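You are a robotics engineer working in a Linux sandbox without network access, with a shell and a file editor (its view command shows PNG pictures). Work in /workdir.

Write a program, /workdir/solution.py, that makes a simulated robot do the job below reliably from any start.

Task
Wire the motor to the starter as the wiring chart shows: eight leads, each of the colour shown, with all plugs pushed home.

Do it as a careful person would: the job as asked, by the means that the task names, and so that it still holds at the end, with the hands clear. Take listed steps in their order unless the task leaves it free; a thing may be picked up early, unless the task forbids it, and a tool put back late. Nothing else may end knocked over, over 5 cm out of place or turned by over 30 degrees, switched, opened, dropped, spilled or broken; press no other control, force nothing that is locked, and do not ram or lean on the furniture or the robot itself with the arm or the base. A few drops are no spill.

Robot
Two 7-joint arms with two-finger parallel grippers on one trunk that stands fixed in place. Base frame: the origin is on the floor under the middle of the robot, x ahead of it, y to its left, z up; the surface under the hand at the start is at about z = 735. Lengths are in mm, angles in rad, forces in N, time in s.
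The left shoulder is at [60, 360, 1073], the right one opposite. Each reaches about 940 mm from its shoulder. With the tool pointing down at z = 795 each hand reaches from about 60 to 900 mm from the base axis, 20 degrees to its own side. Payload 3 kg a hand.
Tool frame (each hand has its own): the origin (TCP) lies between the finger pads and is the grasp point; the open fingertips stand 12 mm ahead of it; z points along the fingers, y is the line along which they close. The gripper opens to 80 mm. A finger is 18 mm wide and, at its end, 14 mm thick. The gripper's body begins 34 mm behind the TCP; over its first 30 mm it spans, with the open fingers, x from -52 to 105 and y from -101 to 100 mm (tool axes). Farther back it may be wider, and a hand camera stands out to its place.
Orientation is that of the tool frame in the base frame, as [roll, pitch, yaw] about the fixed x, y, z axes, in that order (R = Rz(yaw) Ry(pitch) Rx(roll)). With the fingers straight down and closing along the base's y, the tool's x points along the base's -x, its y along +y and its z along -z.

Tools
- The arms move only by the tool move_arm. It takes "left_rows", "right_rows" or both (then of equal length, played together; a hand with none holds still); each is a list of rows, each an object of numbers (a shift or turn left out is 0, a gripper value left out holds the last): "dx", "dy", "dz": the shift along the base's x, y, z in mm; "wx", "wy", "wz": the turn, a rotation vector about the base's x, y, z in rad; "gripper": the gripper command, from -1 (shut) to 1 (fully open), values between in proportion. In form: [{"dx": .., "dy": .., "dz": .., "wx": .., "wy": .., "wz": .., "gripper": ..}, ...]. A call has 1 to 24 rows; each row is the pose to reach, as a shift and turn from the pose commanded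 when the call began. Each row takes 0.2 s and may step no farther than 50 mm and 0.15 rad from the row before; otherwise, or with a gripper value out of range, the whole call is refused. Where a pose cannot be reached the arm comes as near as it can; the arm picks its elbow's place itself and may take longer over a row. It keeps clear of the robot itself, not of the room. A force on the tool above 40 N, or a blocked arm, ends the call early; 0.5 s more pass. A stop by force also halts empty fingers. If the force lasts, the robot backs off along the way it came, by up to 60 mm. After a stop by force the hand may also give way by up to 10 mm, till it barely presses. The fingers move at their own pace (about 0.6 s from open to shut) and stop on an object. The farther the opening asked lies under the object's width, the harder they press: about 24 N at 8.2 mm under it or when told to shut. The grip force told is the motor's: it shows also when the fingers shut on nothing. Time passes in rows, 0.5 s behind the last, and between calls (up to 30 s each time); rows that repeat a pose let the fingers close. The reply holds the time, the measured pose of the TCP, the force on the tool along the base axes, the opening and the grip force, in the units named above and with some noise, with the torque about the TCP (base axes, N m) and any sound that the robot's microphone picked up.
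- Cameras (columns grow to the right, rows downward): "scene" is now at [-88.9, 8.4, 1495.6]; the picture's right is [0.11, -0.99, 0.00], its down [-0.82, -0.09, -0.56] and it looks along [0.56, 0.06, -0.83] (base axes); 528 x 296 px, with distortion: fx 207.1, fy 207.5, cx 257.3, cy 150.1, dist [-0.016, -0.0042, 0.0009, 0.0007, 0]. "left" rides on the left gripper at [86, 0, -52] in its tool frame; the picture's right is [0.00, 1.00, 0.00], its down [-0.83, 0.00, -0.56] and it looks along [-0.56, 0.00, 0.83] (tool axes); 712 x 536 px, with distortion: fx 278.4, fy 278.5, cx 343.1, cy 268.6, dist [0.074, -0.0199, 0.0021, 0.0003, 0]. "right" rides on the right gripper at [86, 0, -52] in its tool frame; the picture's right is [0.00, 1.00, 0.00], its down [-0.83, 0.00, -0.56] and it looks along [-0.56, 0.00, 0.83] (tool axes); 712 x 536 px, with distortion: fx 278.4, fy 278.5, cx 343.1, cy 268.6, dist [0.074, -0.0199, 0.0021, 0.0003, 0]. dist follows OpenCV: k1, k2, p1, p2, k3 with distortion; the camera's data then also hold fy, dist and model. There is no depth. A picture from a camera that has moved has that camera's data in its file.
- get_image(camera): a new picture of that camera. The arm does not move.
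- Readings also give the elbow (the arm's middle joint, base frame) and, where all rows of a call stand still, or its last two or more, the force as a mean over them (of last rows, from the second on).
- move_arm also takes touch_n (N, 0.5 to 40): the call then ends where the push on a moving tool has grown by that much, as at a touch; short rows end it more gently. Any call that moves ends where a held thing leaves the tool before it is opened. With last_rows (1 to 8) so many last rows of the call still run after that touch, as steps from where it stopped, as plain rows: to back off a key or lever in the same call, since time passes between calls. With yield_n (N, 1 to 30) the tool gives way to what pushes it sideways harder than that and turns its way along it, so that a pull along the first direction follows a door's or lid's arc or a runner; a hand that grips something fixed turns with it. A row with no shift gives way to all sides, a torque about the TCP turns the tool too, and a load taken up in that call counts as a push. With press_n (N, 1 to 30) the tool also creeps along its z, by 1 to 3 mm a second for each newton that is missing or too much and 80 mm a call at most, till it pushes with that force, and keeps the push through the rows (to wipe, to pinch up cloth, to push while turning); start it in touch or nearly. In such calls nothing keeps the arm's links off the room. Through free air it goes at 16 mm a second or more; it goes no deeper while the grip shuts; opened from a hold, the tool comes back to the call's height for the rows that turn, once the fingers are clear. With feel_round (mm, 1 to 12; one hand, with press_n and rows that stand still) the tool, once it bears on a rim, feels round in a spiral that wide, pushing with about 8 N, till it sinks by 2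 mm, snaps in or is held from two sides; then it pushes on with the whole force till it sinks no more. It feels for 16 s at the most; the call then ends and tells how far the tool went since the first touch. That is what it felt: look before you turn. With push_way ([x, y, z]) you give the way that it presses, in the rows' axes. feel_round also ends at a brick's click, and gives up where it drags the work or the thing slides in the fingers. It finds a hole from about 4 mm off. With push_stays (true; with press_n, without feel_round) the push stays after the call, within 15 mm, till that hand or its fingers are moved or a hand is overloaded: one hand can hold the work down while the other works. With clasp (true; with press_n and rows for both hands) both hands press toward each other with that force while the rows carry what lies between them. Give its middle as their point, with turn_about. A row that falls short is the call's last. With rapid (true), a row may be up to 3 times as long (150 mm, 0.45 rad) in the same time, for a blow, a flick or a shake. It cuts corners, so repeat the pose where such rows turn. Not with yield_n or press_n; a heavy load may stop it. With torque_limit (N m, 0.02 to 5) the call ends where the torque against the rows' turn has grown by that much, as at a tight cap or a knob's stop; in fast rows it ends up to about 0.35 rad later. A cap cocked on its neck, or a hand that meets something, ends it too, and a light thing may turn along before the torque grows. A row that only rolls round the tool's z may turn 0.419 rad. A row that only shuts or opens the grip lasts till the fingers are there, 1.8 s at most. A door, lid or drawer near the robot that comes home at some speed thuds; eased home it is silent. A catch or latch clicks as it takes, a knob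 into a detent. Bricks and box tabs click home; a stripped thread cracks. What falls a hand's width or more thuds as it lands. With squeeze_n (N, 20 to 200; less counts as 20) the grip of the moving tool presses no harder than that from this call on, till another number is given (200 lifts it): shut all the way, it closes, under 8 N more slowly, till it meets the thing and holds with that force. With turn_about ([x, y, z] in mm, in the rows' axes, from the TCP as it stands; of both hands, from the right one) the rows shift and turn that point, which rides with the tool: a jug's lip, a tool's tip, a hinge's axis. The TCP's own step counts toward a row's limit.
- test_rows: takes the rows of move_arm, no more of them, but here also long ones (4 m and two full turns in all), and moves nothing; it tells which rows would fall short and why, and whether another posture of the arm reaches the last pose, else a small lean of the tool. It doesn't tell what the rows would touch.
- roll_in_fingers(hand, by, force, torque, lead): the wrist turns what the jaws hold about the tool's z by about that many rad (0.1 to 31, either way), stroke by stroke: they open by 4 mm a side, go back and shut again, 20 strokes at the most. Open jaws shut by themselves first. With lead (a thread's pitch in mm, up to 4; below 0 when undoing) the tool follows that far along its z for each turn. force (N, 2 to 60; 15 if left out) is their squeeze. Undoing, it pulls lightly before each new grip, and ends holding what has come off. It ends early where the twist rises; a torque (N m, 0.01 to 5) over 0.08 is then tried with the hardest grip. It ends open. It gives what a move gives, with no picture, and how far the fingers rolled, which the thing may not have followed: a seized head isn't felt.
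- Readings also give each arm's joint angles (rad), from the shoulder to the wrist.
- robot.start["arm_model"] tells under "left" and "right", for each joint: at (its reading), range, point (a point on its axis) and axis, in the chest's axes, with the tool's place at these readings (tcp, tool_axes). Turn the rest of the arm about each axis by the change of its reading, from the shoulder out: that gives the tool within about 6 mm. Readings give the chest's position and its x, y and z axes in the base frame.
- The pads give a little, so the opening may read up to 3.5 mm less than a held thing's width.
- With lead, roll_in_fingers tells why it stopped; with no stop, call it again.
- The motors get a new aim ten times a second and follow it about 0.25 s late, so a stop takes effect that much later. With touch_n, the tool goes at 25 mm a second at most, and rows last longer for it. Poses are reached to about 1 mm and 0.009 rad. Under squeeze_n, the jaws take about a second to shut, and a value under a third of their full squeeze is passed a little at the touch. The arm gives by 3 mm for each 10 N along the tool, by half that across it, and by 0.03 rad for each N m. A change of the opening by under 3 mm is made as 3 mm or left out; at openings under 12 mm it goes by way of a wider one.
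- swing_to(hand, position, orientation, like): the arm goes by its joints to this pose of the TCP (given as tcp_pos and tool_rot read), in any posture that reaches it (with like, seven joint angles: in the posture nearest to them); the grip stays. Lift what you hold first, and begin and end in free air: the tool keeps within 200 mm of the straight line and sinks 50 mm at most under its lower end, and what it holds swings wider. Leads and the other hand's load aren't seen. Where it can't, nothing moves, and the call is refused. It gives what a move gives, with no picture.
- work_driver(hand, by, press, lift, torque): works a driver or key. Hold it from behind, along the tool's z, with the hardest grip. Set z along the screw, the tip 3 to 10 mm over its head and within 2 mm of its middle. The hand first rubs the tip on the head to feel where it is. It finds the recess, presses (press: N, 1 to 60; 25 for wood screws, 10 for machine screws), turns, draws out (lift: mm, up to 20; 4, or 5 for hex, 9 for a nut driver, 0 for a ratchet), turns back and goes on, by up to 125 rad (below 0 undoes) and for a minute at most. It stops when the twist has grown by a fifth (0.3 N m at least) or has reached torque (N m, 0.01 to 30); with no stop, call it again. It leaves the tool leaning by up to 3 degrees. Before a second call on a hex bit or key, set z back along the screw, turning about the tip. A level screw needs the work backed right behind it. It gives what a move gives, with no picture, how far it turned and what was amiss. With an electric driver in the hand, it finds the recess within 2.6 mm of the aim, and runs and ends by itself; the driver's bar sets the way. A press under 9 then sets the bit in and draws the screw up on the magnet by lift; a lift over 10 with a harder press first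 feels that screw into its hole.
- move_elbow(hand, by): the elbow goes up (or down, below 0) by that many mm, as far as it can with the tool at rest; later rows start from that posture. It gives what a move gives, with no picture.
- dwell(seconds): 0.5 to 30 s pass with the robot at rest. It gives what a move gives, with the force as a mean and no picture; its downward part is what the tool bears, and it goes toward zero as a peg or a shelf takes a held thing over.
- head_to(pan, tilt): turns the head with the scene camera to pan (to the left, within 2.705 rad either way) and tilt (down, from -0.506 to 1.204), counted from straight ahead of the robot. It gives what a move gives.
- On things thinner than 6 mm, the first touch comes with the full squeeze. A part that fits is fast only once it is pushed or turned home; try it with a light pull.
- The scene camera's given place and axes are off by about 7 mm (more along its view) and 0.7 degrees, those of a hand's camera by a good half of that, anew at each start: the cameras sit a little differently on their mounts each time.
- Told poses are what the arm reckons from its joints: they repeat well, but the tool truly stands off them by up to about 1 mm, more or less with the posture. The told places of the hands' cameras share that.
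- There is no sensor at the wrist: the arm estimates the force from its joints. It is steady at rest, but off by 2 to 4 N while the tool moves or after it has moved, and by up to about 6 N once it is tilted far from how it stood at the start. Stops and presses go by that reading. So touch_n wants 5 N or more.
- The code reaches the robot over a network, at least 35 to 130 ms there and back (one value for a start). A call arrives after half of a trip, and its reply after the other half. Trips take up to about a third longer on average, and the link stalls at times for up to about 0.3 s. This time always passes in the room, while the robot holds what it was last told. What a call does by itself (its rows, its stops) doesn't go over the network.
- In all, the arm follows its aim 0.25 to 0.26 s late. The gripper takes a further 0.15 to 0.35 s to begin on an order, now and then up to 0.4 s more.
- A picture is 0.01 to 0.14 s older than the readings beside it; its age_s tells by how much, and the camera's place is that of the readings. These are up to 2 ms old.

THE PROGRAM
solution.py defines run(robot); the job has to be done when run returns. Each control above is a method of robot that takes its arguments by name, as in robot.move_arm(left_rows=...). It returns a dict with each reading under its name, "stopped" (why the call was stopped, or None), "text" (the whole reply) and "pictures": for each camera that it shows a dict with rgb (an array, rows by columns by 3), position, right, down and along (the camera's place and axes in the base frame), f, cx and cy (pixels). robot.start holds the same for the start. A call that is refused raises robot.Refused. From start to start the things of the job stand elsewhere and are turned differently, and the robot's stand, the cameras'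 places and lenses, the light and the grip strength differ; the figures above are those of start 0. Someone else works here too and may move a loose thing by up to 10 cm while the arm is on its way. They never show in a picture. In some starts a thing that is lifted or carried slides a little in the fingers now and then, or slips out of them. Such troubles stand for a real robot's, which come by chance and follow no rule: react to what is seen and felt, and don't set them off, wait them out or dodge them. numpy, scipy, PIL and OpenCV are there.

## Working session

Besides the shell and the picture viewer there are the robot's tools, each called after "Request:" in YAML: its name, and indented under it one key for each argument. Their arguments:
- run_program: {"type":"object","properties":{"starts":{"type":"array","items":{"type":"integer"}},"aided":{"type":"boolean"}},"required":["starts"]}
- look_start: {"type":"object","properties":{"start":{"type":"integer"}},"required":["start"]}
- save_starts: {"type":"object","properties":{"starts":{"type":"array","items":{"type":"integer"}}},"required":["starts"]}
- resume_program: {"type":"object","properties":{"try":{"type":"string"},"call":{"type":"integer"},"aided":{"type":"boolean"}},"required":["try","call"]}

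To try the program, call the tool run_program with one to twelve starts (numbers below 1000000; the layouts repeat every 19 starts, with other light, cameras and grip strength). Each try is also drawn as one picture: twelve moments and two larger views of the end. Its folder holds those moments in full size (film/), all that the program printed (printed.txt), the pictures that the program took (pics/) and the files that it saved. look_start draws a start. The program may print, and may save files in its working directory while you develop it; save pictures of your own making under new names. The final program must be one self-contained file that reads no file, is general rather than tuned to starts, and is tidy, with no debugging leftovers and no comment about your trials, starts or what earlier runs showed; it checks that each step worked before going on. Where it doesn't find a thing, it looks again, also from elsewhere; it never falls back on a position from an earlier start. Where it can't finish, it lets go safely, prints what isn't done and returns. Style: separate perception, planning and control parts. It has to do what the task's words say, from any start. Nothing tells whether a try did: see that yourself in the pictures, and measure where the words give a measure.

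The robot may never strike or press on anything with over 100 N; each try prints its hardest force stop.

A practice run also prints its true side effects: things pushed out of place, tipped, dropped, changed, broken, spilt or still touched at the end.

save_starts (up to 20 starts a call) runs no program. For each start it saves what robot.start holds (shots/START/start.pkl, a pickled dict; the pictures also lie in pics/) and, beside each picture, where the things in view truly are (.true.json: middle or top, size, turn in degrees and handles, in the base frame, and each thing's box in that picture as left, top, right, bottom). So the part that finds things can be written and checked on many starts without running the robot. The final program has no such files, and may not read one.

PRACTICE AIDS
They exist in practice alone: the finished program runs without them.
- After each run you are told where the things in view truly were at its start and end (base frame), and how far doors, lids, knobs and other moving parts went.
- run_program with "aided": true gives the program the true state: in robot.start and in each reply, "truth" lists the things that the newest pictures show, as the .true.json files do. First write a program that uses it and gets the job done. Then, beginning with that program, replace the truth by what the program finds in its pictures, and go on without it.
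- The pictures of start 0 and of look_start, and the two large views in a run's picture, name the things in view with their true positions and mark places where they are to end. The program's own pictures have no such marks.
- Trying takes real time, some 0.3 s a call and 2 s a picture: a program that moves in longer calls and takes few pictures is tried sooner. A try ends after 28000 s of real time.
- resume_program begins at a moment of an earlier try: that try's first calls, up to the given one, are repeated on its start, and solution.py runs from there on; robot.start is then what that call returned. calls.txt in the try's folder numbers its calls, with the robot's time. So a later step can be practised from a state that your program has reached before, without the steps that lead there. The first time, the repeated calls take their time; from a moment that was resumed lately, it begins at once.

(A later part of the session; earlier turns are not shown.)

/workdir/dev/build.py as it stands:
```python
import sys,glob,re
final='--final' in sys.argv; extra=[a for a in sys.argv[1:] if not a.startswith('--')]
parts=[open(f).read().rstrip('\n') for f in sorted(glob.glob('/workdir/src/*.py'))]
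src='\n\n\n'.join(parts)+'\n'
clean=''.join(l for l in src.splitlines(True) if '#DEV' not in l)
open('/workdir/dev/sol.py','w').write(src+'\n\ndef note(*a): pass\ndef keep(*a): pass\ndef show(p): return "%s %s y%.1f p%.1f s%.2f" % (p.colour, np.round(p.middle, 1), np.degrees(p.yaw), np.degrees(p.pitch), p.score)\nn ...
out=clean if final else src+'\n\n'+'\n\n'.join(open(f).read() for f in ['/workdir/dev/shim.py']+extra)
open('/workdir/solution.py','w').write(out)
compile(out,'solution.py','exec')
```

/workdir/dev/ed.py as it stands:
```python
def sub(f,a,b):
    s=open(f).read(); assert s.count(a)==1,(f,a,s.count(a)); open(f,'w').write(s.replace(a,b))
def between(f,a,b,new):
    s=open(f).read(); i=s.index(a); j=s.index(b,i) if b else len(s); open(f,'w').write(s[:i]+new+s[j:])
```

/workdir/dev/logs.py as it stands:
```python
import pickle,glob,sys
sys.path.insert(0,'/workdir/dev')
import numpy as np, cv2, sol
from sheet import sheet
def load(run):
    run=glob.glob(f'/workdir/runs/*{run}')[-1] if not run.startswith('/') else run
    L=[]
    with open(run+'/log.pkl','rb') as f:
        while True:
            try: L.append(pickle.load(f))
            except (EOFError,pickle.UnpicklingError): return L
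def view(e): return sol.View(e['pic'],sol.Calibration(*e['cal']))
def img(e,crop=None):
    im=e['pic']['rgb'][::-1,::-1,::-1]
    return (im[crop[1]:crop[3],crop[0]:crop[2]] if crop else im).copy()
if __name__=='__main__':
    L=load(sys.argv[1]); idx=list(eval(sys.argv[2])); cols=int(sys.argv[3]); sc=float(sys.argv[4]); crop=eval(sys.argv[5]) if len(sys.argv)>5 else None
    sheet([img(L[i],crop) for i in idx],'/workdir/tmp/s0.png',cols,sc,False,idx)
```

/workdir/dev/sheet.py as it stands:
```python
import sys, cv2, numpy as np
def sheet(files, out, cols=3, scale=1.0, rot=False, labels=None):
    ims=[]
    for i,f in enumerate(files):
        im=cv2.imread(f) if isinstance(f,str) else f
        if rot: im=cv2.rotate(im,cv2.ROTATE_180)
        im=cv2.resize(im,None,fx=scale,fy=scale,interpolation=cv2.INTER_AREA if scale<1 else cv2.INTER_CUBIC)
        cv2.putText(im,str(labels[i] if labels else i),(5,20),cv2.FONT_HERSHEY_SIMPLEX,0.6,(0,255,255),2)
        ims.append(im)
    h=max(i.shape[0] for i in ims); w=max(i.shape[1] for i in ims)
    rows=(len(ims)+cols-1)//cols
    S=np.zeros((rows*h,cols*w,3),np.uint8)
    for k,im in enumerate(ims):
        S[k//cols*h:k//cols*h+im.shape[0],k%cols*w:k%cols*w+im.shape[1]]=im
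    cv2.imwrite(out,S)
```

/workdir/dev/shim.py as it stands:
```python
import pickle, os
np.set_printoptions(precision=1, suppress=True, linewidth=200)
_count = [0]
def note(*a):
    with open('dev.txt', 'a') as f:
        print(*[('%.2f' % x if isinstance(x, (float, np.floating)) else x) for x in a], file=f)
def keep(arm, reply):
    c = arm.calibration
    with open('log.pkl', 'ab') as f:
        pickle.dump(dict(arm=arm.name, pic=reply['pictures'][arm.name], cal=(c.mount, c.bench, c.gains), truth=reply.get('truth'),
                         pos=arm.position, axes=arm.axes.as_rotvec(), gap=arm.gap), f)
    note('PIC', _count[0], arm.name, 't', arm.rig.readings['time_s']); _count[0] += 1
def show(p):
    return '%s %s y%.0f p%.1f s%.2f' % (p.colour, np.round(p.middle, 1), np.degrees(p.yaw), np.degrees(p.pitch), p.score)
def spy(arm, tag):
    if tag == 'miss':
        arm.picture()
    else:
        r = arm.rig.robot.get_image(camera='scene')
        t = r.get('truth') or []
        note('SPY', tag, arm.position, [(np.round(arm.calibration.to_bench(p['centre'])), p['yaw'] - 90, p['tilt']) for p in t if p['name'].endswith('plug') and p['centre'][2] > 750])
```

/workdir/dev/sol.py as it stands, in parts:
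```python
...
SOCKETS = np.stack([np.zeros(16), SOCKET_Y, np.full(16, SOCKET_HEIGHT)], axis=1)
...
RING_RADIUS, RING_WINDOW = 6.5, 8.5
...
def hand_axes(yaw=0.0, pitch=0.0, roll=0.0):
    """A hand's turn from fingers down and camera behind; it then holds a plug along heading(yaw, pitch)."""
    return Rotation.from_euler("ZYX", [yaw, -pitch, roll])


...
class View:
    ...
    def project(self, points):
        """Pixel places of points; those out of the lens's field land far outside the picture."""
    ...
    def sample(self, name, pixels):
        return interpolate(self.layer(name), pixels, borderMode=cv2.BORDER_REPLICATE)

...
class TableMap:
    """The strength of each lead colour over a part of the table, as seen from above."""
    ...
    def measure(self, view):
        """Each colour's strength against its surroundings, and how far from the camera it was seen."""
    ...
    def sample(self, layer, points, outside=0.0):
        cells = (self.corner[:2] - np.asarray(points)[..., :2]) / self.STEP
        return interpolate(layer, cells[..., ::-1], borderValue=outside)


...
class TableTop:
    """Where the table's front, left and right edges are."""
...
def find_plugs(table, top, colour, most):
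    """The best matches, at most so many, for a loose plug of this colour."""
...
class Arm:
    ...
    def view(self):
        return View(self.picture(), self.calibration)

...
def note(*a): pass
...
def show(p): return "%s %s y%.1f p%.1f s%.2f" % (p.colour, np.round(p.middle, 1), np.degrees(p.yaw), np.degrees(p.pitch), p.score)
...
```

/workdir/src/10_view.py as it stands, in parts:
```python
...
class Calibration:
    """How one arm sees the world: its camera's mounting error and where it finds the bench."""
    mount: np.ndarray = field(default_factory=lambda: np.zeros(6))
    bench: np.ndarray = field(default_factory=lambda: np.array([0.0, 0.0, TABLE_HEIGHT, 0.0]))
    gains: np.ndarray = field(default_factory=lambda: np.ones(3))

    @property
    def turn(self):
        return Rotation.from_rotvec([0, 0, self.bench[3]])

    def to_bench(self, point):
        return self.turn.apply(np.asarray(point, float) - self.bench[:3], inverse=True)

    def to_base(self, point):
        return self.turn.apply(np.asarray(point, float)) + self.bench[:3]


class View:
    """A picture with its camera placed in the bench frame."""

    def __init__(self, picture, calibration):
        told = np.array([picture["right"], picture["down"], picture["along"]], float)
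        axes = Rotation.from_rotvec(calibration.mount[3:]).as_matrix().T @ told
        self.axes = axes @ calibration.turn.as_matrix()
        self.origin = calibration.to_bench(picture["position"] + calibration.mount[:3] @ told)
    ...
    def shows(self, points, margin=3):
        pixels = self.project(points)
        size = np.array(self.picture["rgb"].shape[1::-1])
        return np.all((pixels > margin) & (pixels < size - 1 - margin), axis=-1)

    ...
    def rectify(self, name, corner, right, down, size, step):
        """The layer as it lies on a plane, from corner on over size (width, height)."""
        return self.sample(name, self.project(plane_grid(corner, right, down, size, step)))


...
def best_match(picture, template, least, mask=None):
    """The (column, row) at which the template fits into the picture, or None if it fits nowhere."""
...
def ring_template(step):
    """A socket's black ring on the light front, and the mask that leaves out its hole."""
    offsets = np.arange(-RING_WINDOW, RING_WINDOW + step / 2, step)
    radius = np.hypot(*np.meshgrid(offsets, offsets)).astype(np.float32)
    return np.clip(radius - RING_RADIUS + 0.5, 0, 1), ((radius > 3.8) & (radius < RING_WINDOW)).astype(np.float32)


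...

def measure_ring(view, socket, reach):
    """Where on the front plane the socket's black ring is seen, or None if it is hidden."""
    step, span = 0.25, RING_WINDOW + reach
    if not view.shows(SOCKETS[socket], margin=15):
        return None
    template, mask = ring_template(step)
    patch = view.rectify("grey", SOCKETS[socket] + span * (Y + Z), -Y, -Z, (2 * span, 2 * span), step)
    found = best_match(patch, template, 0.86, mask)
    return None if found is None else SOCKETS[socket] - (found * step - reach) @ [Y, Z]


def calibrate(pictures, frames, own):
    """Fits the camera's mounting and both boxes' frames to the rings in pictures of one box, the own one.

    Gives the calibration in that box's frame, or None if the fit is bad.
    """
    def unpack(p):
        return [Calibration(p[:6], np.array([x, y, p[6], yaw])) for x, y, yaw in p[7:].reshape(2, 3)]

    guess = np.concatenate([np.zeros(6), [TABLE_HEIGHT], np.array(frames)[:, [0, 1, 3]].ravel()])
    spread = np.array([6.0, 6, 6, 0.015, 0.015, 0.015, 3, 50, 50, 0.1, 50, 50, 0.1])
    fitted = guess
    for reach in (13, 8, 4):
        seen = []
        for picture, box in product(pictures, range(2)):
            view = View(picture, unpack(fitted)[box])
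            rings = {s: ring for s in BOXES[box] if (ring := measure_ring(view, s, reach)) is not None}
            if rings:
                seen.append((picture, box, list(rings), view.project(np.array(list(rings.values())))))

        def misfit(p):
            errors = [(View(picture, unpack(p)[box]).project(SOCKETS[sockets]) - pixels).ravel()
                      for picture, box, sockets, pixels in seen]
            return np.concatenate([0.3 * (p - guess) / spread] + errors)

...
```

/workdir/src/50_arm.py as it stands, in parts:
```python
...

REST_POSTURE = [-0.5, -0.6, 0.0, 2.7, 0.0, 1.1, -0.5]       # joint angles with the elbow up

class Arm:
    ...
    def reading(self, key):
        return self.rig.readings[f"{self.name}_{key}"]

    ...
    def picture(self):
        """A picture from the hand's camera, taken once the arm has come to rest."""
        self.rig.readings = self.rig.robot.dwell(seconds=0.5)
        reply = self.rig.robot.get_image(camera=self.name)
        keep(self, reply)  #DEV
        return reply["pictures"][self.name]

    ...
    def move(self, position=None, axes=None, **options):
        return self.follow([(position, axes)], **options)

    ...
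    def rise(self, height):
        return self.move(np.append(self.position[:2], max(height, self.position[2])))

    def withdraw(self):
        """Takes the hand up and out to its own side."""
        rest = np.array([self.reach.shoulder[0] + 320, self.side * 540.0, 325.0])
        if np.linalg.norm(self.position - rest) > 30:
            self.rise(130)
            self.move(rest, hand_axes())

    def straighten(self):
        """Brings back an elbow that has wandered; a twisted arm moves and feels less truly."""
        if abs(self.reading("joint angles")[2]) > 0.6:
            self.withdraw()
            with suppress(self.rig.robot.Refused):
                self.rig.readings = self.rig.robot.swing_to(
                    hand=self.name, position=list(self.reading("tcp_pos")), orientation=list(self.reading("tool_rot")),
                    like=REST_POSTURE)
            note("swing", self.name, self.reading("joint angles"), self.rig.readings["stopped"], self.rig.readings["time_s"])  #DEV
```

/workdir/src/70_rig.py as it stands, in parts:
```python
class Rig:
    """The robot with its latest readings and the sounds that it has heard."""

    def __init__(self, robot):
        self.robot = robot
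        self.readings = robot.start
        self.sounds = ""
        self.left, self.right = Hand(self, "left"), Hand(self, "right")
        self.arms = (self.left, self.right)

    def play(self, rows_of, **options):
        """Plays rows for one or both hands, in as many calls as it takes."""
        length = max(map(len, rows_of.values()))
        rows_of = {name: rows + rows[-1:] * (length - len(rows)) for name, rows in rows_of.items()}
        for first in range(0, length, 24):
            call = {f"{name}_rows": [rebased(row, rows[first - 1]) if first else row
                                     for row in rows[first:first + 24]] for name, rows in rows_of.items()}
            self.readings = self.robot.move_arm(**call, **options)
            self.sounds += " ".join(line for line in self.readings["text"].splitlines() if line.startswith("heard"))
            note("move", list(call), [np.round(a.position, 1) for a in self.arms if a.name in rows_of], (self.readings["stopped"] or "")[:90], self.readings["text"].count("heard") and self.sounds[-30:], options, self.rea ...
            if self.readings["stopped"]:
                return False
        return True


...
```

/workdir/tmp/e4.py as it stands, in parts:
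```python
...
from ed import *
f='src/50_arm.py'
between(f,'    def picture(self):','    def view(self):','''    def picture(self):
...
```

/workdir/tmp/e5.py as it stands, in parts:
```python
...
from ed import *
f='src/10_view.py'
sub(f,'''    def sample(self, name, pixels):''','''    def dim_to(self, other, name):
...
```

View /workdir/tmp/s0.png

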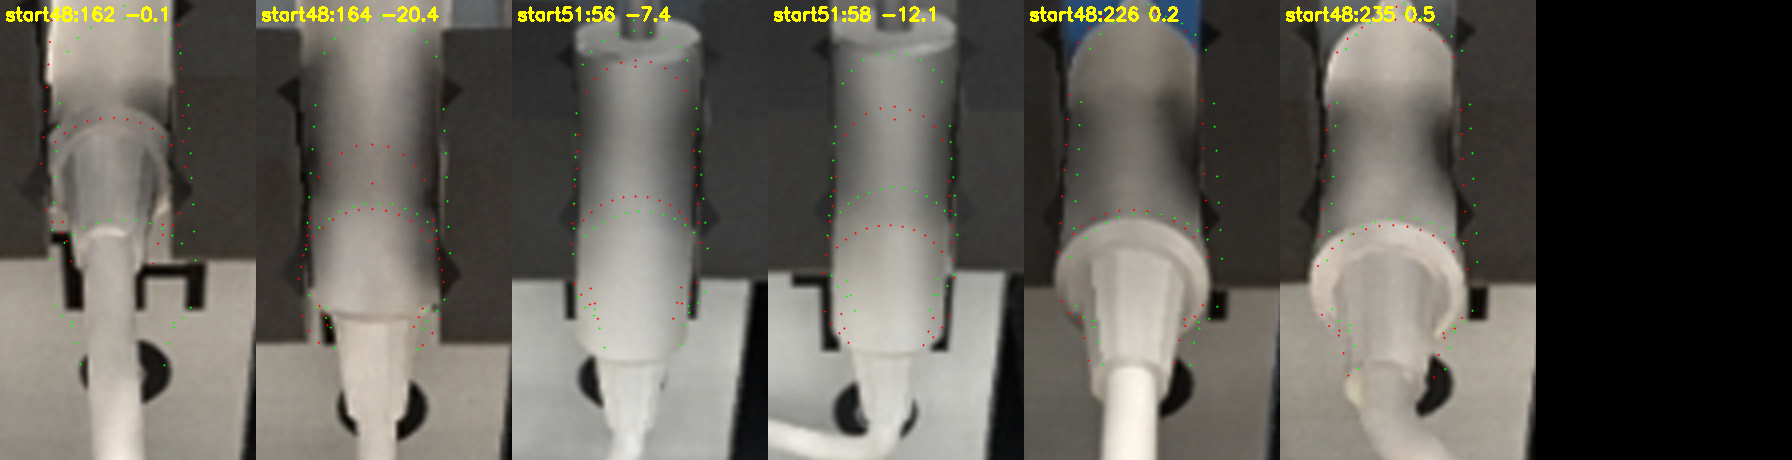

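```bash
cd /workdir && grep -n "STEP 1 white \[-91.5" -A8 runs/028_start48/dev.txt | grep PIC; cat > tmp/k5.py <<'E'
import sys; sys.path.insert(0,'dev')
from logs import *
from sol import *
L=load('028_start48')
class P:
    def distance(s,p): return -p[...,0]
top=TableTop(-400,700,-700)
ims=[]
for k,(x,y) in ((169,(-67.5,394.5)),(175,(-60,451.5)),(int(sys.argv[1]),(-91.5,346.5))):
    views=[view(L[k]),view(L[k+1])]
    t=TableMap(views,P(),(x-70,x+70),(y-70,y+70))
    print(k,[show(p) for p in find_plugs(t,top,'white',3)])
    for v in views:
        ims.append(cv2.resize(np.clip(v.sample('rgb',v.project(t.grid))[...,::-1]*1.3,0,255).astype(np.uint8),None,fx=3,fy=3))
        ims.append(cv2.resize(cv2.cvtColor((t.measure(v)[0]['white']*255).astype(np.uint8),cv2.COLOR_GRAY2BGR),None,fx=3,fy=3))
    ims.append(cv2.resize(cv2.cvtColor((t.strength['white']*255).astype(np.uint8),cv2.COLOR_GRAY2BGR),None,fx=3,fy=3))
sheet(ims,'tmp/s0.png',5,1,False,list(range(len(ims))))
E
python3 tmp/k5.py $(grep "STEP 1 white \[-91.5" -A8 runs/028_start48/dev.txt | grep PIC | head -1 | cut -d' ' -f2)
```

```text
1022-PIC 217 left t 1341.40
1024-PIC 218 left t 1343.60
169 ['white [-56. 451.   6.] y-7.5 p0.0 s1.21', 'white [-87.5 455.5   6. ] y172.5 p0.0 s0.80']
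175 ['white [-68. 394.   6.] y-22.5 p0.0 s0.90', 'white [-65.  452.5   6. ] y-7.5 p0.0 s0.70']
217 []
```

View /workdir/tmp/s0.png

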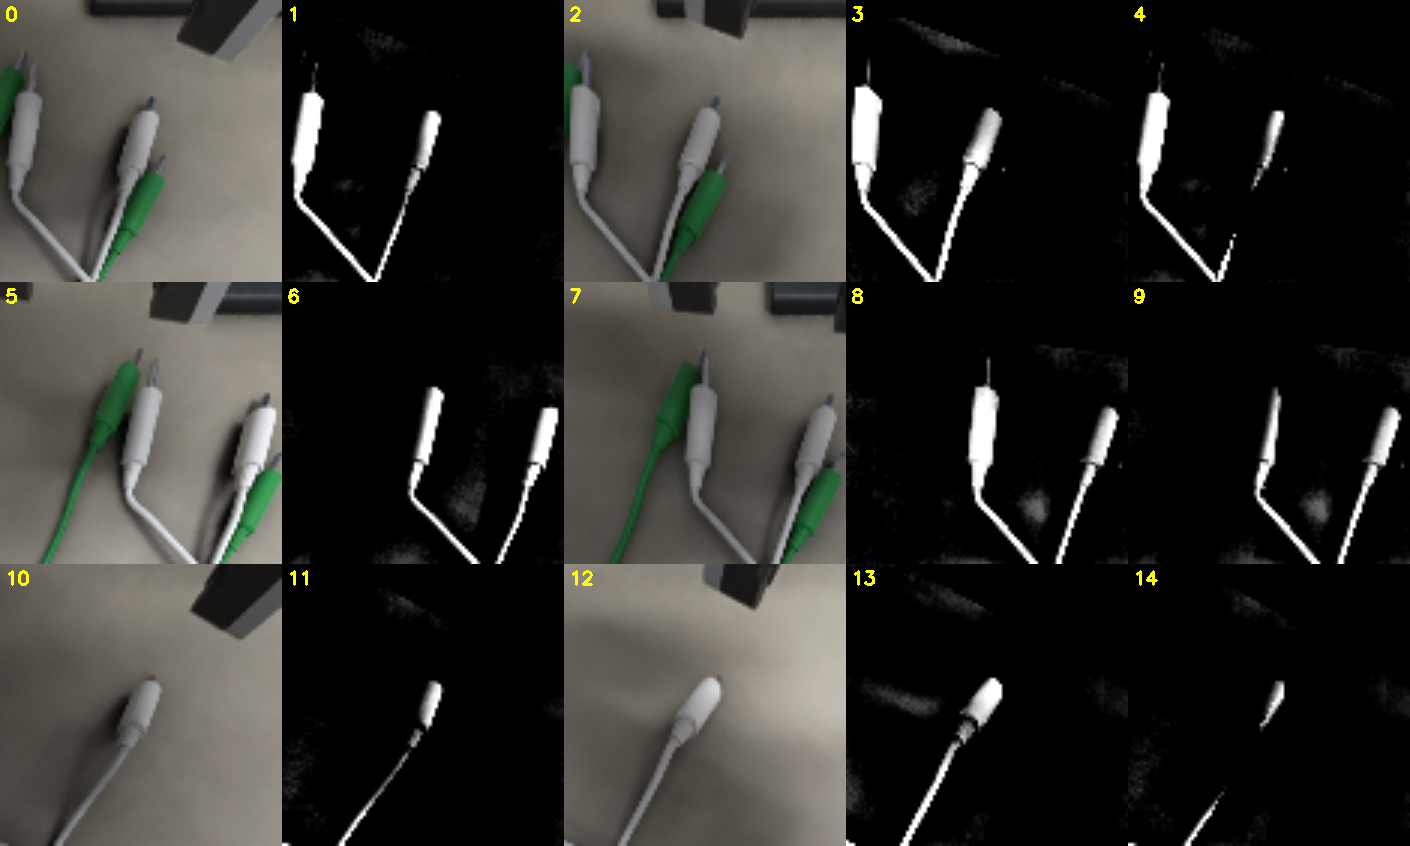

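```bash
cd /workdir && cat runs/028_*/dev.txt | grep '^move' | sed 's/.*)\] //; s/{.*//; s/heard.*//' | sed 's/[0-9.]\+/N/g' | sort | uniq -c | sort -rn | head -12
```

```text
   5783  N 
    158  
     61 stopped in row N (left hand): the force on the tool changed by as much as was asked; the c N 
     35 stopped in row N (left hand): it sank and bears again, or is held from two sides; the comm N 
     29 stopped in row N (right hand): the force on the tool changed by as much as was asked; the  N 
     29 stopped in row N (left hand): the force on the tool passed its limit at N N (the readings N 
     18 stopped in row N (right hand): it sank and bears again, or is held from two sides; the com N 
     11 stopped in row N (right hand): the force on the tool passed its limit at N N (the reading N 
      2 stopped in row N (left hand): the force on the tool passed its limit at N N (the reading N 
      2 stopped in row N (left hand): the force on the tool changed by as much as was asked; the  N 
      2 stopped in row N (left hand): the arm was blocked (hand on something outside); the command N 
      1 stopped in row N (right hand): the held thing left the tool; the commanded pose is now th 
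```

```bash
cd /workdir && grep -c "passed its limit\|was blocked" runs/02[3-8]_*/dev.txt | grep -v ":0"; grep -B3 "passed its limit" runs/028_start48/dev.txt runs/028_start45/dev.txt runs/024_*/dev.txt | cut -c1-230 | head -30
```

```text
runs/028_start41/dev.txt:4
runs/028_start45/dev.txt:2
runs/028_start48/dev.txt:1
runs/028_start51/dev.txt:41
runs/028_start48/dev.txt-move ['right_rows'] [array([-193.2, -540.3,  324.8])]  0 {} 1260.40 q [[-0.106, -0.719, -0.017, 2.752, -0.012, 1.108, -0.115]]
runs/028_start48/dev.txt-move ['left_rows'] [array([-104.1,  506.2,   93.4])]  0 {} 1263.00 q [[-0.045, 0.36, -0.518, 2.389, 0.384, 0.466, -1.806]]
runs/028_start48/dev.txt-move ['left_rows'] [array([-104.2,  504.6,   32.7])]  0 {} 1264.20 q [[-0.168, 0.518, -0.367, 2.339, 0.529, 0.365, -1.915]]
runs/028_start48/dev.txt:move ['left_rows'] [array([-104.9,  505.4,   12.6])] stopped in row 4 (left hand): the force on the tool passed its limit at 40 N (the readings 0 {'touch_n': 8} 1265.90 q [[-0.216, 0.567, -0.311, 2.323, 0.
```

```bash
cd /workdir && for s in 41 45; do grep -n -B4 -A2 "passed its limit\|was blocked" runs/028_start$s/dev.txt | sed 's/ q .*//' | cut -c1-200; echo; done
```

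```text
505-box 0 [1.1 1. ] 0.34
506-seated 4 blue [-13.3 112.7  34.1] y0 p0.3 s0.63 out 0.30
507-move ['left_rows'] [array([-33.4, 113.4, 130.1])]  0 {} 702.80
508-move ['left_rows'] [array([-143. ,  540.7,  325.7])]  0 {} 706.00
509:swing left [-1.936, 0.653, 1.782, 2.231, -0.777, 1.627, 0.527] stopped (left hand): the arm was blocked; the commanded pose is now the measured one 709.20
510-move ['left_rows', 'right_rows'] [array([-189.8,  419.9,  244.9]), array([-189.6, -419.9,  245.5])]  0 {} 711.00
511-PIC 113 left t 712.10
--
553-box 0 [1.  1.3] 0.43
554-seated 5 red [-12.6  83.1  34. ] y0 p0.2 s0.66 out -0.26
555-move ['left_rows'] [array([-33.5,  82.7, 130. ])]  0 {} 776.00
556-move ['left_rows'] [array([-142.1,  539.6,  325. ])]  0 {} 780.00
557:swing left [-1.899, 0.607, 1.854, 2.25, -0.452, 1.937, -0.394] stopped (left hand): the arm was blocked; the commanded pose is now the measured one 783.30
558-move ['left_rows', 'right_rows'] [array([-189.8,  420.2,  244.3]), array([-190.2, -420.1,  244.9])]  0 {} 785.50
559-PIC 122 left t 786.60
--
599-move ['right_rows'] [array([ -35.7, -112.5,  114.4])]  0 {} 834.10
600-PIC 130 right t 835.30
601-box 8 [-0.8 -0.9] -0.27
602-seated 11 red [ -14.8 -112.4   34. ] y-1 p-0.0 s0.70 out -0.14
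603:swing left [-1.887, 0.44, 1.695, 2.264, -0.51, 1.901, -0.23] stopped (left hand): the arm was blocked; the commanded pose is now the measured one 838.80
604-move ['left_rows', 'right_rows'] [array([-189.6,  419.6,  245.3]), array([-190.2, -420.2,  244.7])]  0 {} 841.60
605-PIC 131 left t 842.80
--
649-move ['right_rows'] [array([ -36.1, -142.3,  115.6])]  0 {} 902.60
650-PIC 139 right t 903.80
651-box 8 [-1.1 -0.9] -0.30
652-seated 12 yellow [ -15.1 -142.6   34. ] y-1 p0.2 s0.69 out -0.01
653:swing left [-1.932, 0.51, 1.714, 2.265, -0.314, 1.689, -0.641] stopped (left hand): the arm was blocked; the commanded pose is now the measured one 907.60
654-move ['left_rows', 'right_rows'] [array([-189.8,  419.8,  245.4]), array([-190.3, -419.7,  244.5])]  0 {} 910.00
655-PIC 140 left t 911.20

331-move ['left_rows'] [array([-11.2,  49.4,  44.9])]  0 {'touch_n': 24} 481.10
332-push 15.17 [-21.2  -0.5   2.1]  0.00
333-move ['left_rows'] [array([-9.5, 49.2, 45.4])]  0 {'touch_n': 24} 481.80
334-push 16.51 [-20.8  -0.2   3.8]  2.00
335:move ['left_rows'] [array([-9.6, 48.7, 46. ])] stopped in row 1 (left hand): the arm was blocked (hand on something outside); the command 0 {'touch_n': 24} 482.80
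336-push 16.10 [0.6 0.7 4.9]  2.00
337:move ['left_rows'] [array([-9.3, 48.4, 45.9])] stopped in row 1 (left hand): the arm was blocked (hand on something outside); the command 0 {'touch_n': 24} 483.80
338-push 16.40 [1.8 0.2 4. ]  0.00
339-move ['left_rows'] [array([-9.3, 47.8, 44.9])]  0 {'touch_n': 24} 484.60
```

```bash
cd /workdir && grep -h "^swing" runs/02[78]_*/dev.txt | cut -c1-100 | awk '{print}' | head -60 | column -c 200 | head -40; sed -n 470,512p runs/028_start41/dev.txt | grep "^move\|^swing" | sed 's/move //; s/array//g' | cut -c1-200; cat runs/028_start41/printed.txt; tail -3 runs/028_start41/calls.txt | cut -c1-200; grep -n swing runs/028_start41/calls.txt | cut -c1-400 | head -5
```

```text
['left_rows', 'right_rows'] [([-190. ,  150. ,  245.2]), ([-190. , -149.4,  244.8])]  0 {} 662.30 q [[0.122, -0.649, 0.487, 2.88, 0.372, 0.89, 0.279], [0.059, -0.531, 0.721, 2.737, 0.445, 0.869, 0.407
['right_rows'] [([-190.3, -149.1,  245. ])]  0 {} 667.10 q [[0.061, -0.531, 0.719, 2.738, 0.449, 0.867, 0.405]]
['right_rows'] [([-142.4, -540.4,  325.1])]  0 {} 670.00 q [[-0.398, -0.614, -0.017, 2.684, -0.007, 1.073, -0.408]]
['left_rows'] [([-237.6,   65.2,   75.3])]  0 {} 673.60 q [[-1.126, -0.197, 2.168, 2.85, 0.75, 0.239, 2.021]]
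['left_rows'] [([-177.9,   73.6,   75. ])]  0 {} 675.80 q [[-1.236, -0.342, 2.149, 2.716, 0.909, 0.367, 1.768]]
['left_rows'] [([-211.1,   85.2,   33.9])]  0 {} 678.60 q [[-1.386, -0.426, 2.423, 2.721, 1.251, 0.29, 1.555]]
['left_rows'] [([-210.7,   84.8,   14.4])]  0 {'touch_n': 8} 680.00 q [[-1.408, -0.52, 2.464, 2.67, 1.403, 0.321, 1.438]]
['left_rows'] [([-210.7,   84.9,   14.4])]  0 {} 681.60 q [[-1.41, -0.52, 2.464, 2.67, 1.403, 0.321, 1.438]]
['left_rows'] [([-210. ,   84.5,  105.5])]  0 {} 683.70 q [[-0.642, -0.288, 1.588, 2.841, 0.787, 0.412, 1.915]]
['left_rows'] [([-46.6, 113.4, 117.1])]  0 {} 687.10 q [[-1.733, -0.298, 2.262, 2.501, 0.494, 0.496, 0.117]]
['left_rows'] [([-35.1, 112.9,  95.9])]  0 {} 689.20 q [[-1.817, -0.391, 2.351, 2.447, 0.597, 0.489, 0.033]]
['left_rows'] [([-35.4, 112.9,  42.6])]  0 {} 692.40 q [[-1.977, -0.524, 2.546, 2.398, 0.787, 0.414, -0.108]]
['left_rows'] [([-26.2, 112.8,  42.7])]  0 {'touch_n': 8} 693.60 q [[-1.988, -0.541, 2.541, 2.37, 0.784, 0.433, -0.112]]
['left_rows'] [([-16.7, 112.8,  42.8])]  heard: snap {'touch_n': 24} 695.20 q [[-1.998, -0.562, 2.532, 2.335, 0.778, 0.461, -0.113]]
['left_rows'] [([-16.7, 112.8,  42.7])]  0 {} 697.00 q [[-1.997, -0.56, 2.531, 2.337, 0.778, 0.459, -0.113]]
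['left_rows'] [([-11. , 113.3,  72.3])]  0 {} 698.20 q [[-1.932, -0.501, 2.44, 2.349, 0.7, 0.513, -0.061]]
['left_rows'] [([-11. , 112.6, 115.6])]  0 {} 699.30 q [[-1.834, -0.387, 2.316, 2.381, 0.557, 0.567, 0.04]]
['left_rows'] [([-33.7, 113.6, 114.7])]  0 {} 700.60 q [[-1.768, -0.34, 2.281, 2.456, 0.536, 0.52, 0.072]]
['left_rows'] [([-33.4, 113.4, 130.1])]  0 {} 702.80 q [[-1.712, -0.297, 2.215, 2.464, 0.471, 0.545, 0.117]]
['left_rows'] [([-143. ,  540.7,  325.7])]  0 {} 706.00 q [[-2.588, 0.941, 2.145, 2.525, -0.766, 1.339, 0.033]]
swing left [-1.936, 0.653, 1.782, 2.231, -0.777, 1.627, 0.527] stopped (left hand): the arm was blocked; the commanded pose is now the measured one 709.20
['left_rows', 'right_rows'] [([-189.8,  419.9,  244.9]), ([-189.6, -419.9,  245.5])]  0 {} 711.00 q [[-2.506, 1.25, 2.1, 2.89, -0.988, 1.384, 0.414], [-0.208, -0.817, 0.162, 3.018, 0.145, 0.939, -0.18
All eight leads are wired as the chart shows, with all plugs home.
900 1249.3 s get_image
901 1250.2 s move_arm
902 1252.8 s move_arm
77:77 116.1 s swing_to
384:384 549.5 s swing_to
459:459 656.2 s swing_to
499:499 709.2 s swing_to
543:543 783.3 s swing_tobash: column: command not found
```

```bash
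cd /workdir && grep -h "^swing" runs/02[78]_*/dev.txt | wc -l;  grep -h "^swing" runs/02[78]_*/dev.txt | grep -vc None; for d in runs/028_*; do grep -B1 "^swing" $d/dev.txt | grep "^move" | sed 's/.* q //' | awk -F'[][, ]+' -v d=$d '{ if ($4>1.2 || $4<-1.2) print d, $0}'; done; cat > solution.py <<'E'
import numpy as np
from PIL import Image
def show(r):
    print(r['text'][:900].replace('\n',' | '))
def run(robot):
    r=robot.start
    show(r)
    r=robot.swing_to(hand='left',position=list(r['left_tcp_pos']),orientation=list(r['left_tool_rot']),like=[-0.5, -0.6, 0.0, 2.7, 0.0, 1.1, -0.5])
    show(r)
    robot.get_image(camera='scene'); robot.get_image(camera='left')
E
```

```text
126
4
runs/028_start40 [[-2.562, 0.977, 2.22, 2.594, -0.738, 1.351, 0.138]]
runs/028_start41 [[-2.588, 0.941, 2.145, 2.525, -0.766, 1.339, 0.033]]
runs/028_start41 [[-2.574, 0.944, 2.143, 2.525, -0.778, 1.347, 0.047]]
runs/028_start41 [[-2.616, 0.904, 2.161, 2.529, -0.738, 1.311, 0.01]]
runs/028_start42 [[-2.628, 0.744, 2.0, 2.347, -0.702, 1.25, -0.239]]
runs/028_start42 [[2.065, 1.059, -2.327, 2.702, 0.705, 1.379, -0.764]]
runs/028_start42 [[-2.637, 0.73, 2.007, 2.349, -0.689, 1.243, -0.243]]
runs/028_start48 [[-2.653, 0.705, 2.016, 2.354, -0.672, 1.225, -0.257]]
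```

Request:
resume_program:
  try: "028_start41"
  call: 498

```text
start 41: the program ran to its end; ended at 710 s after 3 calls; force stops 0; side effects: none; picture: runs/029_start41/film.png
truly, at the start (base frame, mm): red patch lead middle [340.0, 338.0, 738.0]; red plug middle [454.0, 374.0, 741.0], turned 90.0 degrees; red plug middle [454.0, 302.0, 741.0], turned 90.0 degrees; yellow patch lead middle [319.0, -261.0, 738.0]; yellow plug middle [437.0, -246.0, 741.0], turned 80.0 degrees; yellow plug middle [424.0, -317.0, 741.0], turned 80.0 degrees; blue patch lead middle [342.0, 233.0, 738.0]; blue plug middle [461.0, 242.0, 741.0], turned 77.0 degrees; blue plug middle [444.0, 172.0, 741.0], turned 77.0 degrees; yellow patch lead middle [350.0, 82.0, 738.0]; yellow plug middle [460.0, 128.0, 741.0], turned 95.0 degrees; yellow plug middle [467.0, 56.0, 741.0], turned 95.0 degrees; blue patch lead middle [327.0, -131.0, 738.0]; blue plug middle [439.0, -91.0, 741.0], turned 92.0 degrees; blue plug middle [443.0, -163.0, 741.0], turned 92.0 degrees; red patch lead middle [327.0, -147.0, 738.0]
truly, at the end (base frame, mm): red patch lead middle [419.0, 146.0, 751.0]; red plug middle [510.0, 272.0, 769.0], turned 90.0 degrees; red plug middle [510.0, 18.0, 769.0], turned 89.0 degrees; yellow patch lead middle [319.0, -261.0, 738.0]; yellow plug middle [437.0, -246.0, 741.0], turned 80.0 degrees; yellow plug middle [424.0, -317.0, 741.0], turned 80.0 degrees; blue patch lead middle [418.0, 87.0, 752.0]; blue plug middle [509.0, 212.0, 769.0], turned 90.0 degrees; blue plug middle [510.0, -42.0, 769.0], turned 90.0 degrees; yellow patch lead middle [419.0, 116.0, 750.0]; yellow plug middle [510.0, 242.0, 769.0], turned 90.0 degrees; yellow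 plug middle [510.0, -12.0, 769.0], turned 89.0 degrees; blue patch lead middle [427.0, 10.0, 754.0]; blue plug middle [510.0, 152.0, 769.0], turned 90.0 degrees; blue plug middle [510.0, -132.0, 769.0], turned 90.0 degrees; red patch lead middle [322.0, 577.0, 738.0]
time_s: 706.0 | left_tcp_pos: [379.6, 580.7, 1059.3] | left_tool_rot: [-3.136, 0.004, -3.14] | left_ft_force: [1.6, -0.7, 0.2] | left_moment: [-0.11, 0.21, -0.13] | left_finger_gap: 40.0 | left_gripper_force: 0.1 | left_joint angles: [-2.588, 0.941, 2.145, 2.525, -0.766, 1.339, 0.033] | left_elbow: [-99.0, 538.7, 1294.9] | right_tcp_pos: [380.1, -500.7, 1059.9] | right_tool_rot: [-3.142, -0.002, 3.14] | right_ft_force: [-0.4, 0.7, 0.2] | right_moment: [0.16, 0.15, -0.01] | right_finger_gap: 79.7 | right_gripper_force: 0.0 | right_joint angles: [-0.4, -0.614, -0.014, 2.684, -0.009, 1.072, -0.405] | right_elbow: [-46.2, -316.1, 1379.0] | left joints allow a turn about the tool's z of: [4.014, -2.094] | chest position: [0.1, -0.1, 1073.0] | chest axes: [[1.0, 0.0001, -0.0001], [-0.0001, 1.0, 0.0001], [0.0001, -0.0001, 1.0]] | head pan, tilt: [0.138, 0.986]
time_s: 709.2 | left_tcp_pos: [445.8, 545.1, 1020.3] | left_tool_rot: [2.838, -0.349, -2.788] | left_ft_force: [0.8, -0.5, -0.1] | left_moment: [0.03, 0.17, 0.08] | left_finger_gap: 40.0 | left_gripper_force: 0.1 | left_joint angles: [-1.936, 0.653, 1.782, 2.231, -0.777, 1.627, 0.527] | left_elbow: [72.0, 554.9, 1335.0] | right_tcp_pos: [379.8, -500.8, 1059.2] | right_tool_rot: [-3.142, -0.002, 3.14] | right_ft_force: [0.5, 0.5, 1.0] | right_moment: [0.17, 0.17, -0.1] | right_finger_gap: 79.7 | right_gripper_force: 0.1 | right_joint angles: [-0.398, -0.614, -0.016, 2.688, -0.01, 1.07, -0.405] | right_elbow: [-45.9, -316.9, 1379.0] | the left wrist leant on something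, up to 45 N | chest position: [0.1, -0.1, 1073.0] | chest axes: [[1.0, 0.0, -0.0001], [0.0, 1.0, 0.0001], [0.0001, -0.0001, 1.0]] | head pan, tilt: [0.138, 0.986] | hardest press of base, trunk or arm so far: 38 N | stops so far: 1 | stopped (left hand): the arm was bloc
```

```bash
cd /workdir && python3 - <<'E'
import numpy as np,pickle,glob
from scipy.spatial.transform import Rotation as R
r=R.from_euler('xyz',[2.838,-0.349,-2.788]); p=np.array([445.8,545.1,1020.3])
print(r.as_matrix().round(2)); print('wrist',p-230*r.apply([0,0,1]))
s=pickle.load(open(glob.glob('shots/*/start.pkl')[0],'rb'))
m=s['arm_model']['left']
for k,v in m.items(): print(k,v)
E
ls runs/029_start41/pics runs/029_start41/film
```

```text
[[-0.88 -0.23 -0.41]
 [-0.33  0.93  0.17]
 [ 0.34  0.28 -0.9 ]]
wrist [ 540.01947239  506.58400329 1226.5503552 ]
at [0.16249, -0.66061, 0.06545, 2.59565, 0.04294, 1.20637, 0.19984]
range [[-2.86234, 2.86234], [-1.72788, 1.72788], [-2.86234, 2.86234], [0.10472, 3.03687], [-2.86234, 2.86234], [-0.57596, 3.12414], [-3.64774, 2.07694]]
point [[60.0, 360.0, 0.0], [60.0, 360.0, 0.0], [-131.4, 391.4, 249.5], [-68.1, 375.5, 300.0], [311.7, 295.4, 240.0], [311.7, 295.4, 240.0], [397.9, 278.0, 132.9]]
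axis [[0.0, 0.0, -1.0], [0.1618, 0.9868, 0.0], [0.6055, -0.0993, -0.7896], [0.2125, 0.9763, 0.0402], [-0.9157, 0.1846, 0.3569], [0.1976, 0.9803, 0.0001], [0.0004, -0.0002, 1.0]]
slides [False, False, False, False, False, False, False]
tcp [397.9, 278.0, 32.9]
tool_axes [[-1.0, -0.0009, 0.0004], [-0.0009, 1.0, 0.0002], [-0.0004, 0.0002, -1.0]]
runs/029_start41/film:
00_0s.png
01_23s.png
02_68s.png
03_101s.png
04_129s.png
05_185s.png
06_235s.png
07_332s.png
08_412s.png
09_513s.png
10_706s.png
11_710s.png

runs/029_start41/pics:
549_scene.json
549_scene.png
550_left.json
550_left.png
```

View /workdir/runs/029_start41/film.png

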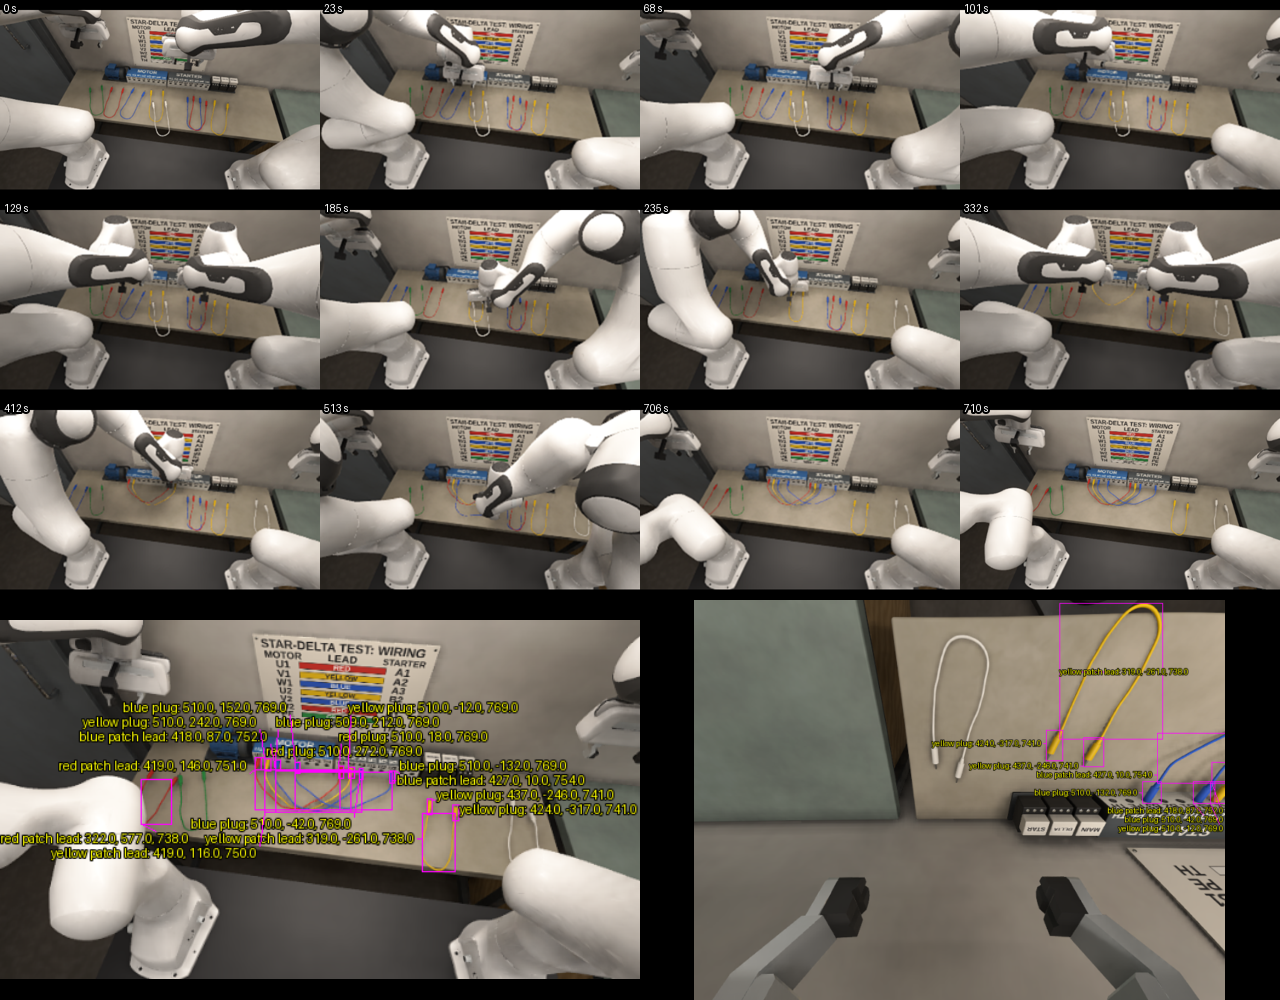

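```bash
cd /workdir && python3 - <<'E'
import sys; sys.path.insert(0,'dev')
from ed import *
f='src/50_arm.py'
sub(f,'REST_POSTURE = [-0.5, -0.6, 0.0, 2.7, 0.0, 1.1, -0.5]       # joint angles with the elbow up',
'UPRIGHT_POSTURE = [0.9, 0.0, 0.0, 2.4, 0.0, 0.75, 0.9]      # joint angles with the upper arm upright and untwisted')
between(f,'    def straighten(self):',None,'''    @property
    def twisted(self):
        """Whether the elbow has wandered so far that the arm moves and feels less truly."""
        return abs(self.reading("joint angles")[2]) > 0.6

    def untwist(self):
        """Turns the upper arm back while it stands upright, so that the hand hardly moves meanwhile."""
        robot = self.rig.robot
        self.rise(130)
        self.move(self.calibration.to_bench([350.0, -self.side * 12.0, 930.0]), hand_axes())
        note("twist", self.name, self.reading("joint angles"))  #DEV
        with suppress(robot.Refused):
            self.rig.heed(robot.move_elbow(hand=self.name, by=300))
            note("elbow", self.name, self.reading("joint angles"), self.position, self.rig.readings["stopped"])  #DEV
            self.rig.heed(robot.swing_to(hand=self.name, position=list(self.reading("tcp_pos")),
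                                         orientation=list(self.reading("tool_rot")), like=UPRIGHT_POSTURE))
        note("swing", self.name, self.reading("joint angles"), self.rig.readings["stopped"], self.rig.readings["time_s"])  #DEV
''')
sub(f,'self.rig.readings = self.rig.robot.dwell(seconds=0.5)','self.rig.heed(self.rig.robot.dwell(seconds=0.5))')
f='src/70_rig.py'
sub(f,'''    """The robot with its latest readings and the sounds that it has heard."""''','''    """The robot with its latest readings, the sounds that it has heard and the number of its hard stops."""''')
sub(f,'''        self.sounds = ""
''','''        self.sounds = ""
        self.hard_stops = 0
''')
sub(f,'''    def play(self''','''    def heed(self, reply):
        self.readings = reply
        self.sounds += " ".join(line for line in reply["text"].splitlines() if line.startswith("heard"))
        self.hard_stops += "passed its limit" in (reply["stopped"] or "")
        for line in reply["text"].splitlines():  #DEV
            if "leant" in line: note("LEAN", line)  #DEV

    def play(self''')
between(f,'            self.readings = self.robot.move_arm','            note("move"','            self.heed(self.robot.move_arm(**call, **options))\n')

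# perception
f='src/10_view.py'
between(f,'def measure_ring','def calibrate','''def measure_ring(view, place, reach):
    """Where, within reach of this place on a box's front, a socket's black ring is seen; else None."""
    step, span = 0.25, RING_WINDOW + reach
    if not view.shows(place, margin=15):
        return None
    template, mask = ring_template(step)
    front = view.rectify("grey", place + span * (Y + Z), -Y, -Z, (2 * span, 2 * span), step)
    found = best_match(front, template, 0.86, mask)
    return None if found is None else place - (found * step - reach) @ [Y, Z]


''')
sub(f,'measure_ring(view, s, reach)','measure_ring(view, SOCKETS[s], reach)')
E
cat > tmp/x_tw.py <<'E'
def run(robot):
    rig=Rig(robot)
    for hand in rig.arms:
        print(hand.name, hand.reading("joint angles"), hand.twisted)
        if hand.twisted:
            hand.untwist()
            print(rig.readings['text'][-700:].replace('\n',' | '))
            hand.withdraw()
            print(hand.reading("joint angles"))
E
python3 dev/build.py tmp/x_tw.py; grep -n swing runs/028_start42/calls.txt | tr '\n' ' '; grep -B1 "^swing" runs/028_start42/dev.txt | grep "^move" | sed 's/.*{} //'
```

```text
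77:77 117.9 s swing_to 211:211 323.7 s swing_to 254:254 382.7 s swing_to 415:415 600.8 s swing_to 574:574 828.6 s swing_to 672:672 958.9 s swing_to 717:717 1020.6 s swing_to 762:762 1082.2 s swing_to 856:856 1214.7 s swing_to 859:859 1219.9 s swing_to 116.90 q [[-0.239, -0.724, 0.106, 2.754, 0.082, 1.11, -0.197]]
320.90 q [[-1.162, -0.288, 0.363, 2.393, 0.119, 1.026, -0.876]]
377.90 q [[-2.628, 0.744, 2.0, 2.347, -0.702, 1.25, -0.239]]
598.00 q [[-1.696, -0.419, 0.85, 2.382, 0.356, 1.073, -1.07]]
822.10 q [[2.065, 1.059, -2.327, 2.702, 0.705, 1.379, -0.764]]
958.00 q [[-0.279, -0.723, 0.145, 2.749, 0.11, 1.114, -0.223]]
1015.50 q [[-2.637, 0.73, 2.007, 2.349, -0.689, 1.243, -0.243]]
1080.90 q [[-0.665, -0.815, 0.499, 2.737, 0.387, 1.18, -0.456]]
1218.70 q [[-0.581, -0.782, 0.421, 2.74, 0.325, 1.159, -0.408]]
```

Request:
resume_program:
  try: "028_start41"
  call: 498

```text
start 41: the program ran to its end; ended at 723 s after 6 calls; force stops 0; side effects: none; picture: runs/030_start41/film.png
truly, at the start (base frame, mm): red patch lead middle [340.0, 338.0, 738.0]; red plug middle [454.0, 374.0, 741.0], turned 90.0 degrees; red plug middle [454.0, 302.0, 741.0], turned 90.0 degrees; yellow patch lead middle [319.0, -261.0, 738.0]; yellow plug middle [437.0, -246.0, 741.0], turned 80.0 degrees; yellow plug middle [424.0, -317.0, 741.0], turned 80.0 degrees; blue patch lead middle [342.0, 233.0, 738.0]; blue plug middle [461.0, 242.0, 741.0], turned 77.0 degrees; blue plug middle [444.0, 172.0, 741.0], turned 77.0 degrees; yellow patch lead middle [350.0, 82.0, 738.0]; yellow plug middle [460.0, 128.0, 741.0], turned 95.0 degrees; yellow plug middle [467.0, 56.0, 741.0], turned 95.0 degrees; blue patch lead middle [327.0, -131.0, 738.0]; blue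 plug middle [439.0, -91.0, 741.0], turned 92.0 degrees; blue plug middle [443.0, -163.0, 741.0], turned 92.0 degrees; red patch lead middle [327.0, -147.0, 738.0]
truly, at the end (base frame, mm): red patch lead middle [419.0, 146.0, 751.0]; red plug middle [510.0, 272.0, 769.0], turned 90.0 degrees; red plug middle [510.0, 18.0, 769.0], turned 89.0 degrees; yellow patch lead middle [319.0, -261.0, 738.0]; yellow plug middle [437.0, -246.0, 741.0], turned 80.0 degrees; yellow plug middle [424.0, -317.0, 741.0], turned 80.0 degrees; blue patch lead middle [418.0, 87.0, 752.0]; blue plug middle [509.0, 212.0, 769.0], turned 90.0 degrees; blue plug middle [510.0, -42.0, 769.0], turned 90.0 degrees; yellow patch lead middle [419.0, 116.0, 750.0]; yellow plug middle [510.0, 242.0, 769.0], turned 90.0 degrees; yellow plug middle [510.0, -12.0, 769.0], turned 89.0 degrees; blue patch lead middle [427.0, 10.0, 754.0]; blue plug middle [510.0, 152.0, 769.0], turned 90.0 degrees; blue plug middle [510.0, -132.0, 769.0], turned 90.0 degrees; red patch lead middle [322.0, 577.0, 738.0]
left [-2.588, 0.941, 2.145, 2.525, -0.766, 1.339, 0.033] True
12.4, 929.3] | left_tool_rot: [3.136, -0.002, 3.14] | left_ft_force: [-1.2, -0.5, 0.6] | left_moment: [0.01, -0.02, -0.06] | left_finger_gap: 40.0 | left_gripper_force: 0.1 | left_joint angles: [-1.45, -0.005, 2.36, 2.477, 0.003, 0.667, 0.906] | left_elbow: [109.8, 292.8, 1389.1] | right_tcp_pos: [379.9, -500.6, 1060.0] | right_tool_rot: [-3.142, -0.002, 3.14] | right_ft_force: [-0.4, 0.5, 0.7] | right_moment: [-0.03, 0.04, 0.03] | right_finger_gap: 79.7 | right_gripper_force: 0.0 | right_joint angles: [-0.4, -0.614, -0.014, 2.686, -0.01, 1.072, -0.403] | right_elbow: [-46.2, -316.1, 1379.0] | chest position: [-0.0, -0.0, 1073.0] | chest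 axes: [[1.0, 0.0, 0.0], [0.0, 1.0, 0.0], [0.0, 0.0, 1.0]] | head pan, tilt: [0.138, 0.986]
[-2.461, 1.094, 2.155, 2.569, -0.841, 1.449, 0.211]
right [-0.4, -0.614, -0.014, 2.684, -0.01, 1.072, -0.403] False
```

```bash
cd /workdir && cat runs/030_start41/dev.txt | cut -c1-200; tail -6 runs/030_start41/calls.txt
```

```text
move ['left_rows'] [array([379.7, 580.5, 324.1])]  0 {} 706.80 q [[-2.588, 0.937, 2.147, 2.525, -0.766, 1.339, 0.035]]
move ['left_rows'] [array([349.6, -11.6, 193.9])]  0 {} 710.60 q [[-1.452, -0.007, 2.363, 2.475, 0.003, 0.672, 0.908]]
twist left [-1.452, -0.007, 2.363, 2.475, 0.003, 0.672, 0.908]
elbow left [-1.452, -0.005, 2.363, 2.477, 0.003, 0.667, 0.906] [349.7 -12.4 194.3] None
swing left [-1.45, -0.005, 2.36, 2.477, 0.003, 0.667, 0.906] None 717.00
move ['left_rows'] [array([349.9, -12.4, 195.5])]  0 {} 718.50 q [[-1.449, -0.002, 2.36, 2.475, 0.0, 0.67, 0.909]]
move ['left_rows'] [array([380. , 538.8, 325.5])]  0 {} 722.90 q [[-2.461, 1.094, 2.155, 2.569, -0.841, 1.449, 0.211]]
499 706.8 s move_arm
500 710.6 s move_arm
501 711.5 s move_elbow
502 717.0 s swing_to
503 718.5 s move_arm
504 722.9 s move_arm
```

```bash
cd /workdir && cat > tmp/x_tw.py <<'E'
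def run(robot):
    rig=Rig(robot)
    hand=rig.left
    for target in ([350,-12,930],[330,14,930],[300,50,950],[370,-40,930]):
        hand.move(hand.calibration.to_bench([350.0,-12.0,930.0]),hand_axes())
        t=rig.readings['time_s']; q=hand.reading("joint angles")
        try:
            rig.heed(robot.swing_to(hand='left',position=target,orientation=list(hand.reading("tool_rot")),like=UPRIGHT_POSTURE))
        except robot.Refused as e: print('refused',e)
        print(target,q,hand.reading("joint angles"),rig.readings['time_s']-t, [l for l in rig.readings['text'].splitlines() if not l.startswith(('left_','right_','chest','head','time'))])
        if abs(hand.reading("joint angles")[2])<0.6: break
E
python3 dev/build.py tmp/x_tw.py
```

```text
(no output)
```

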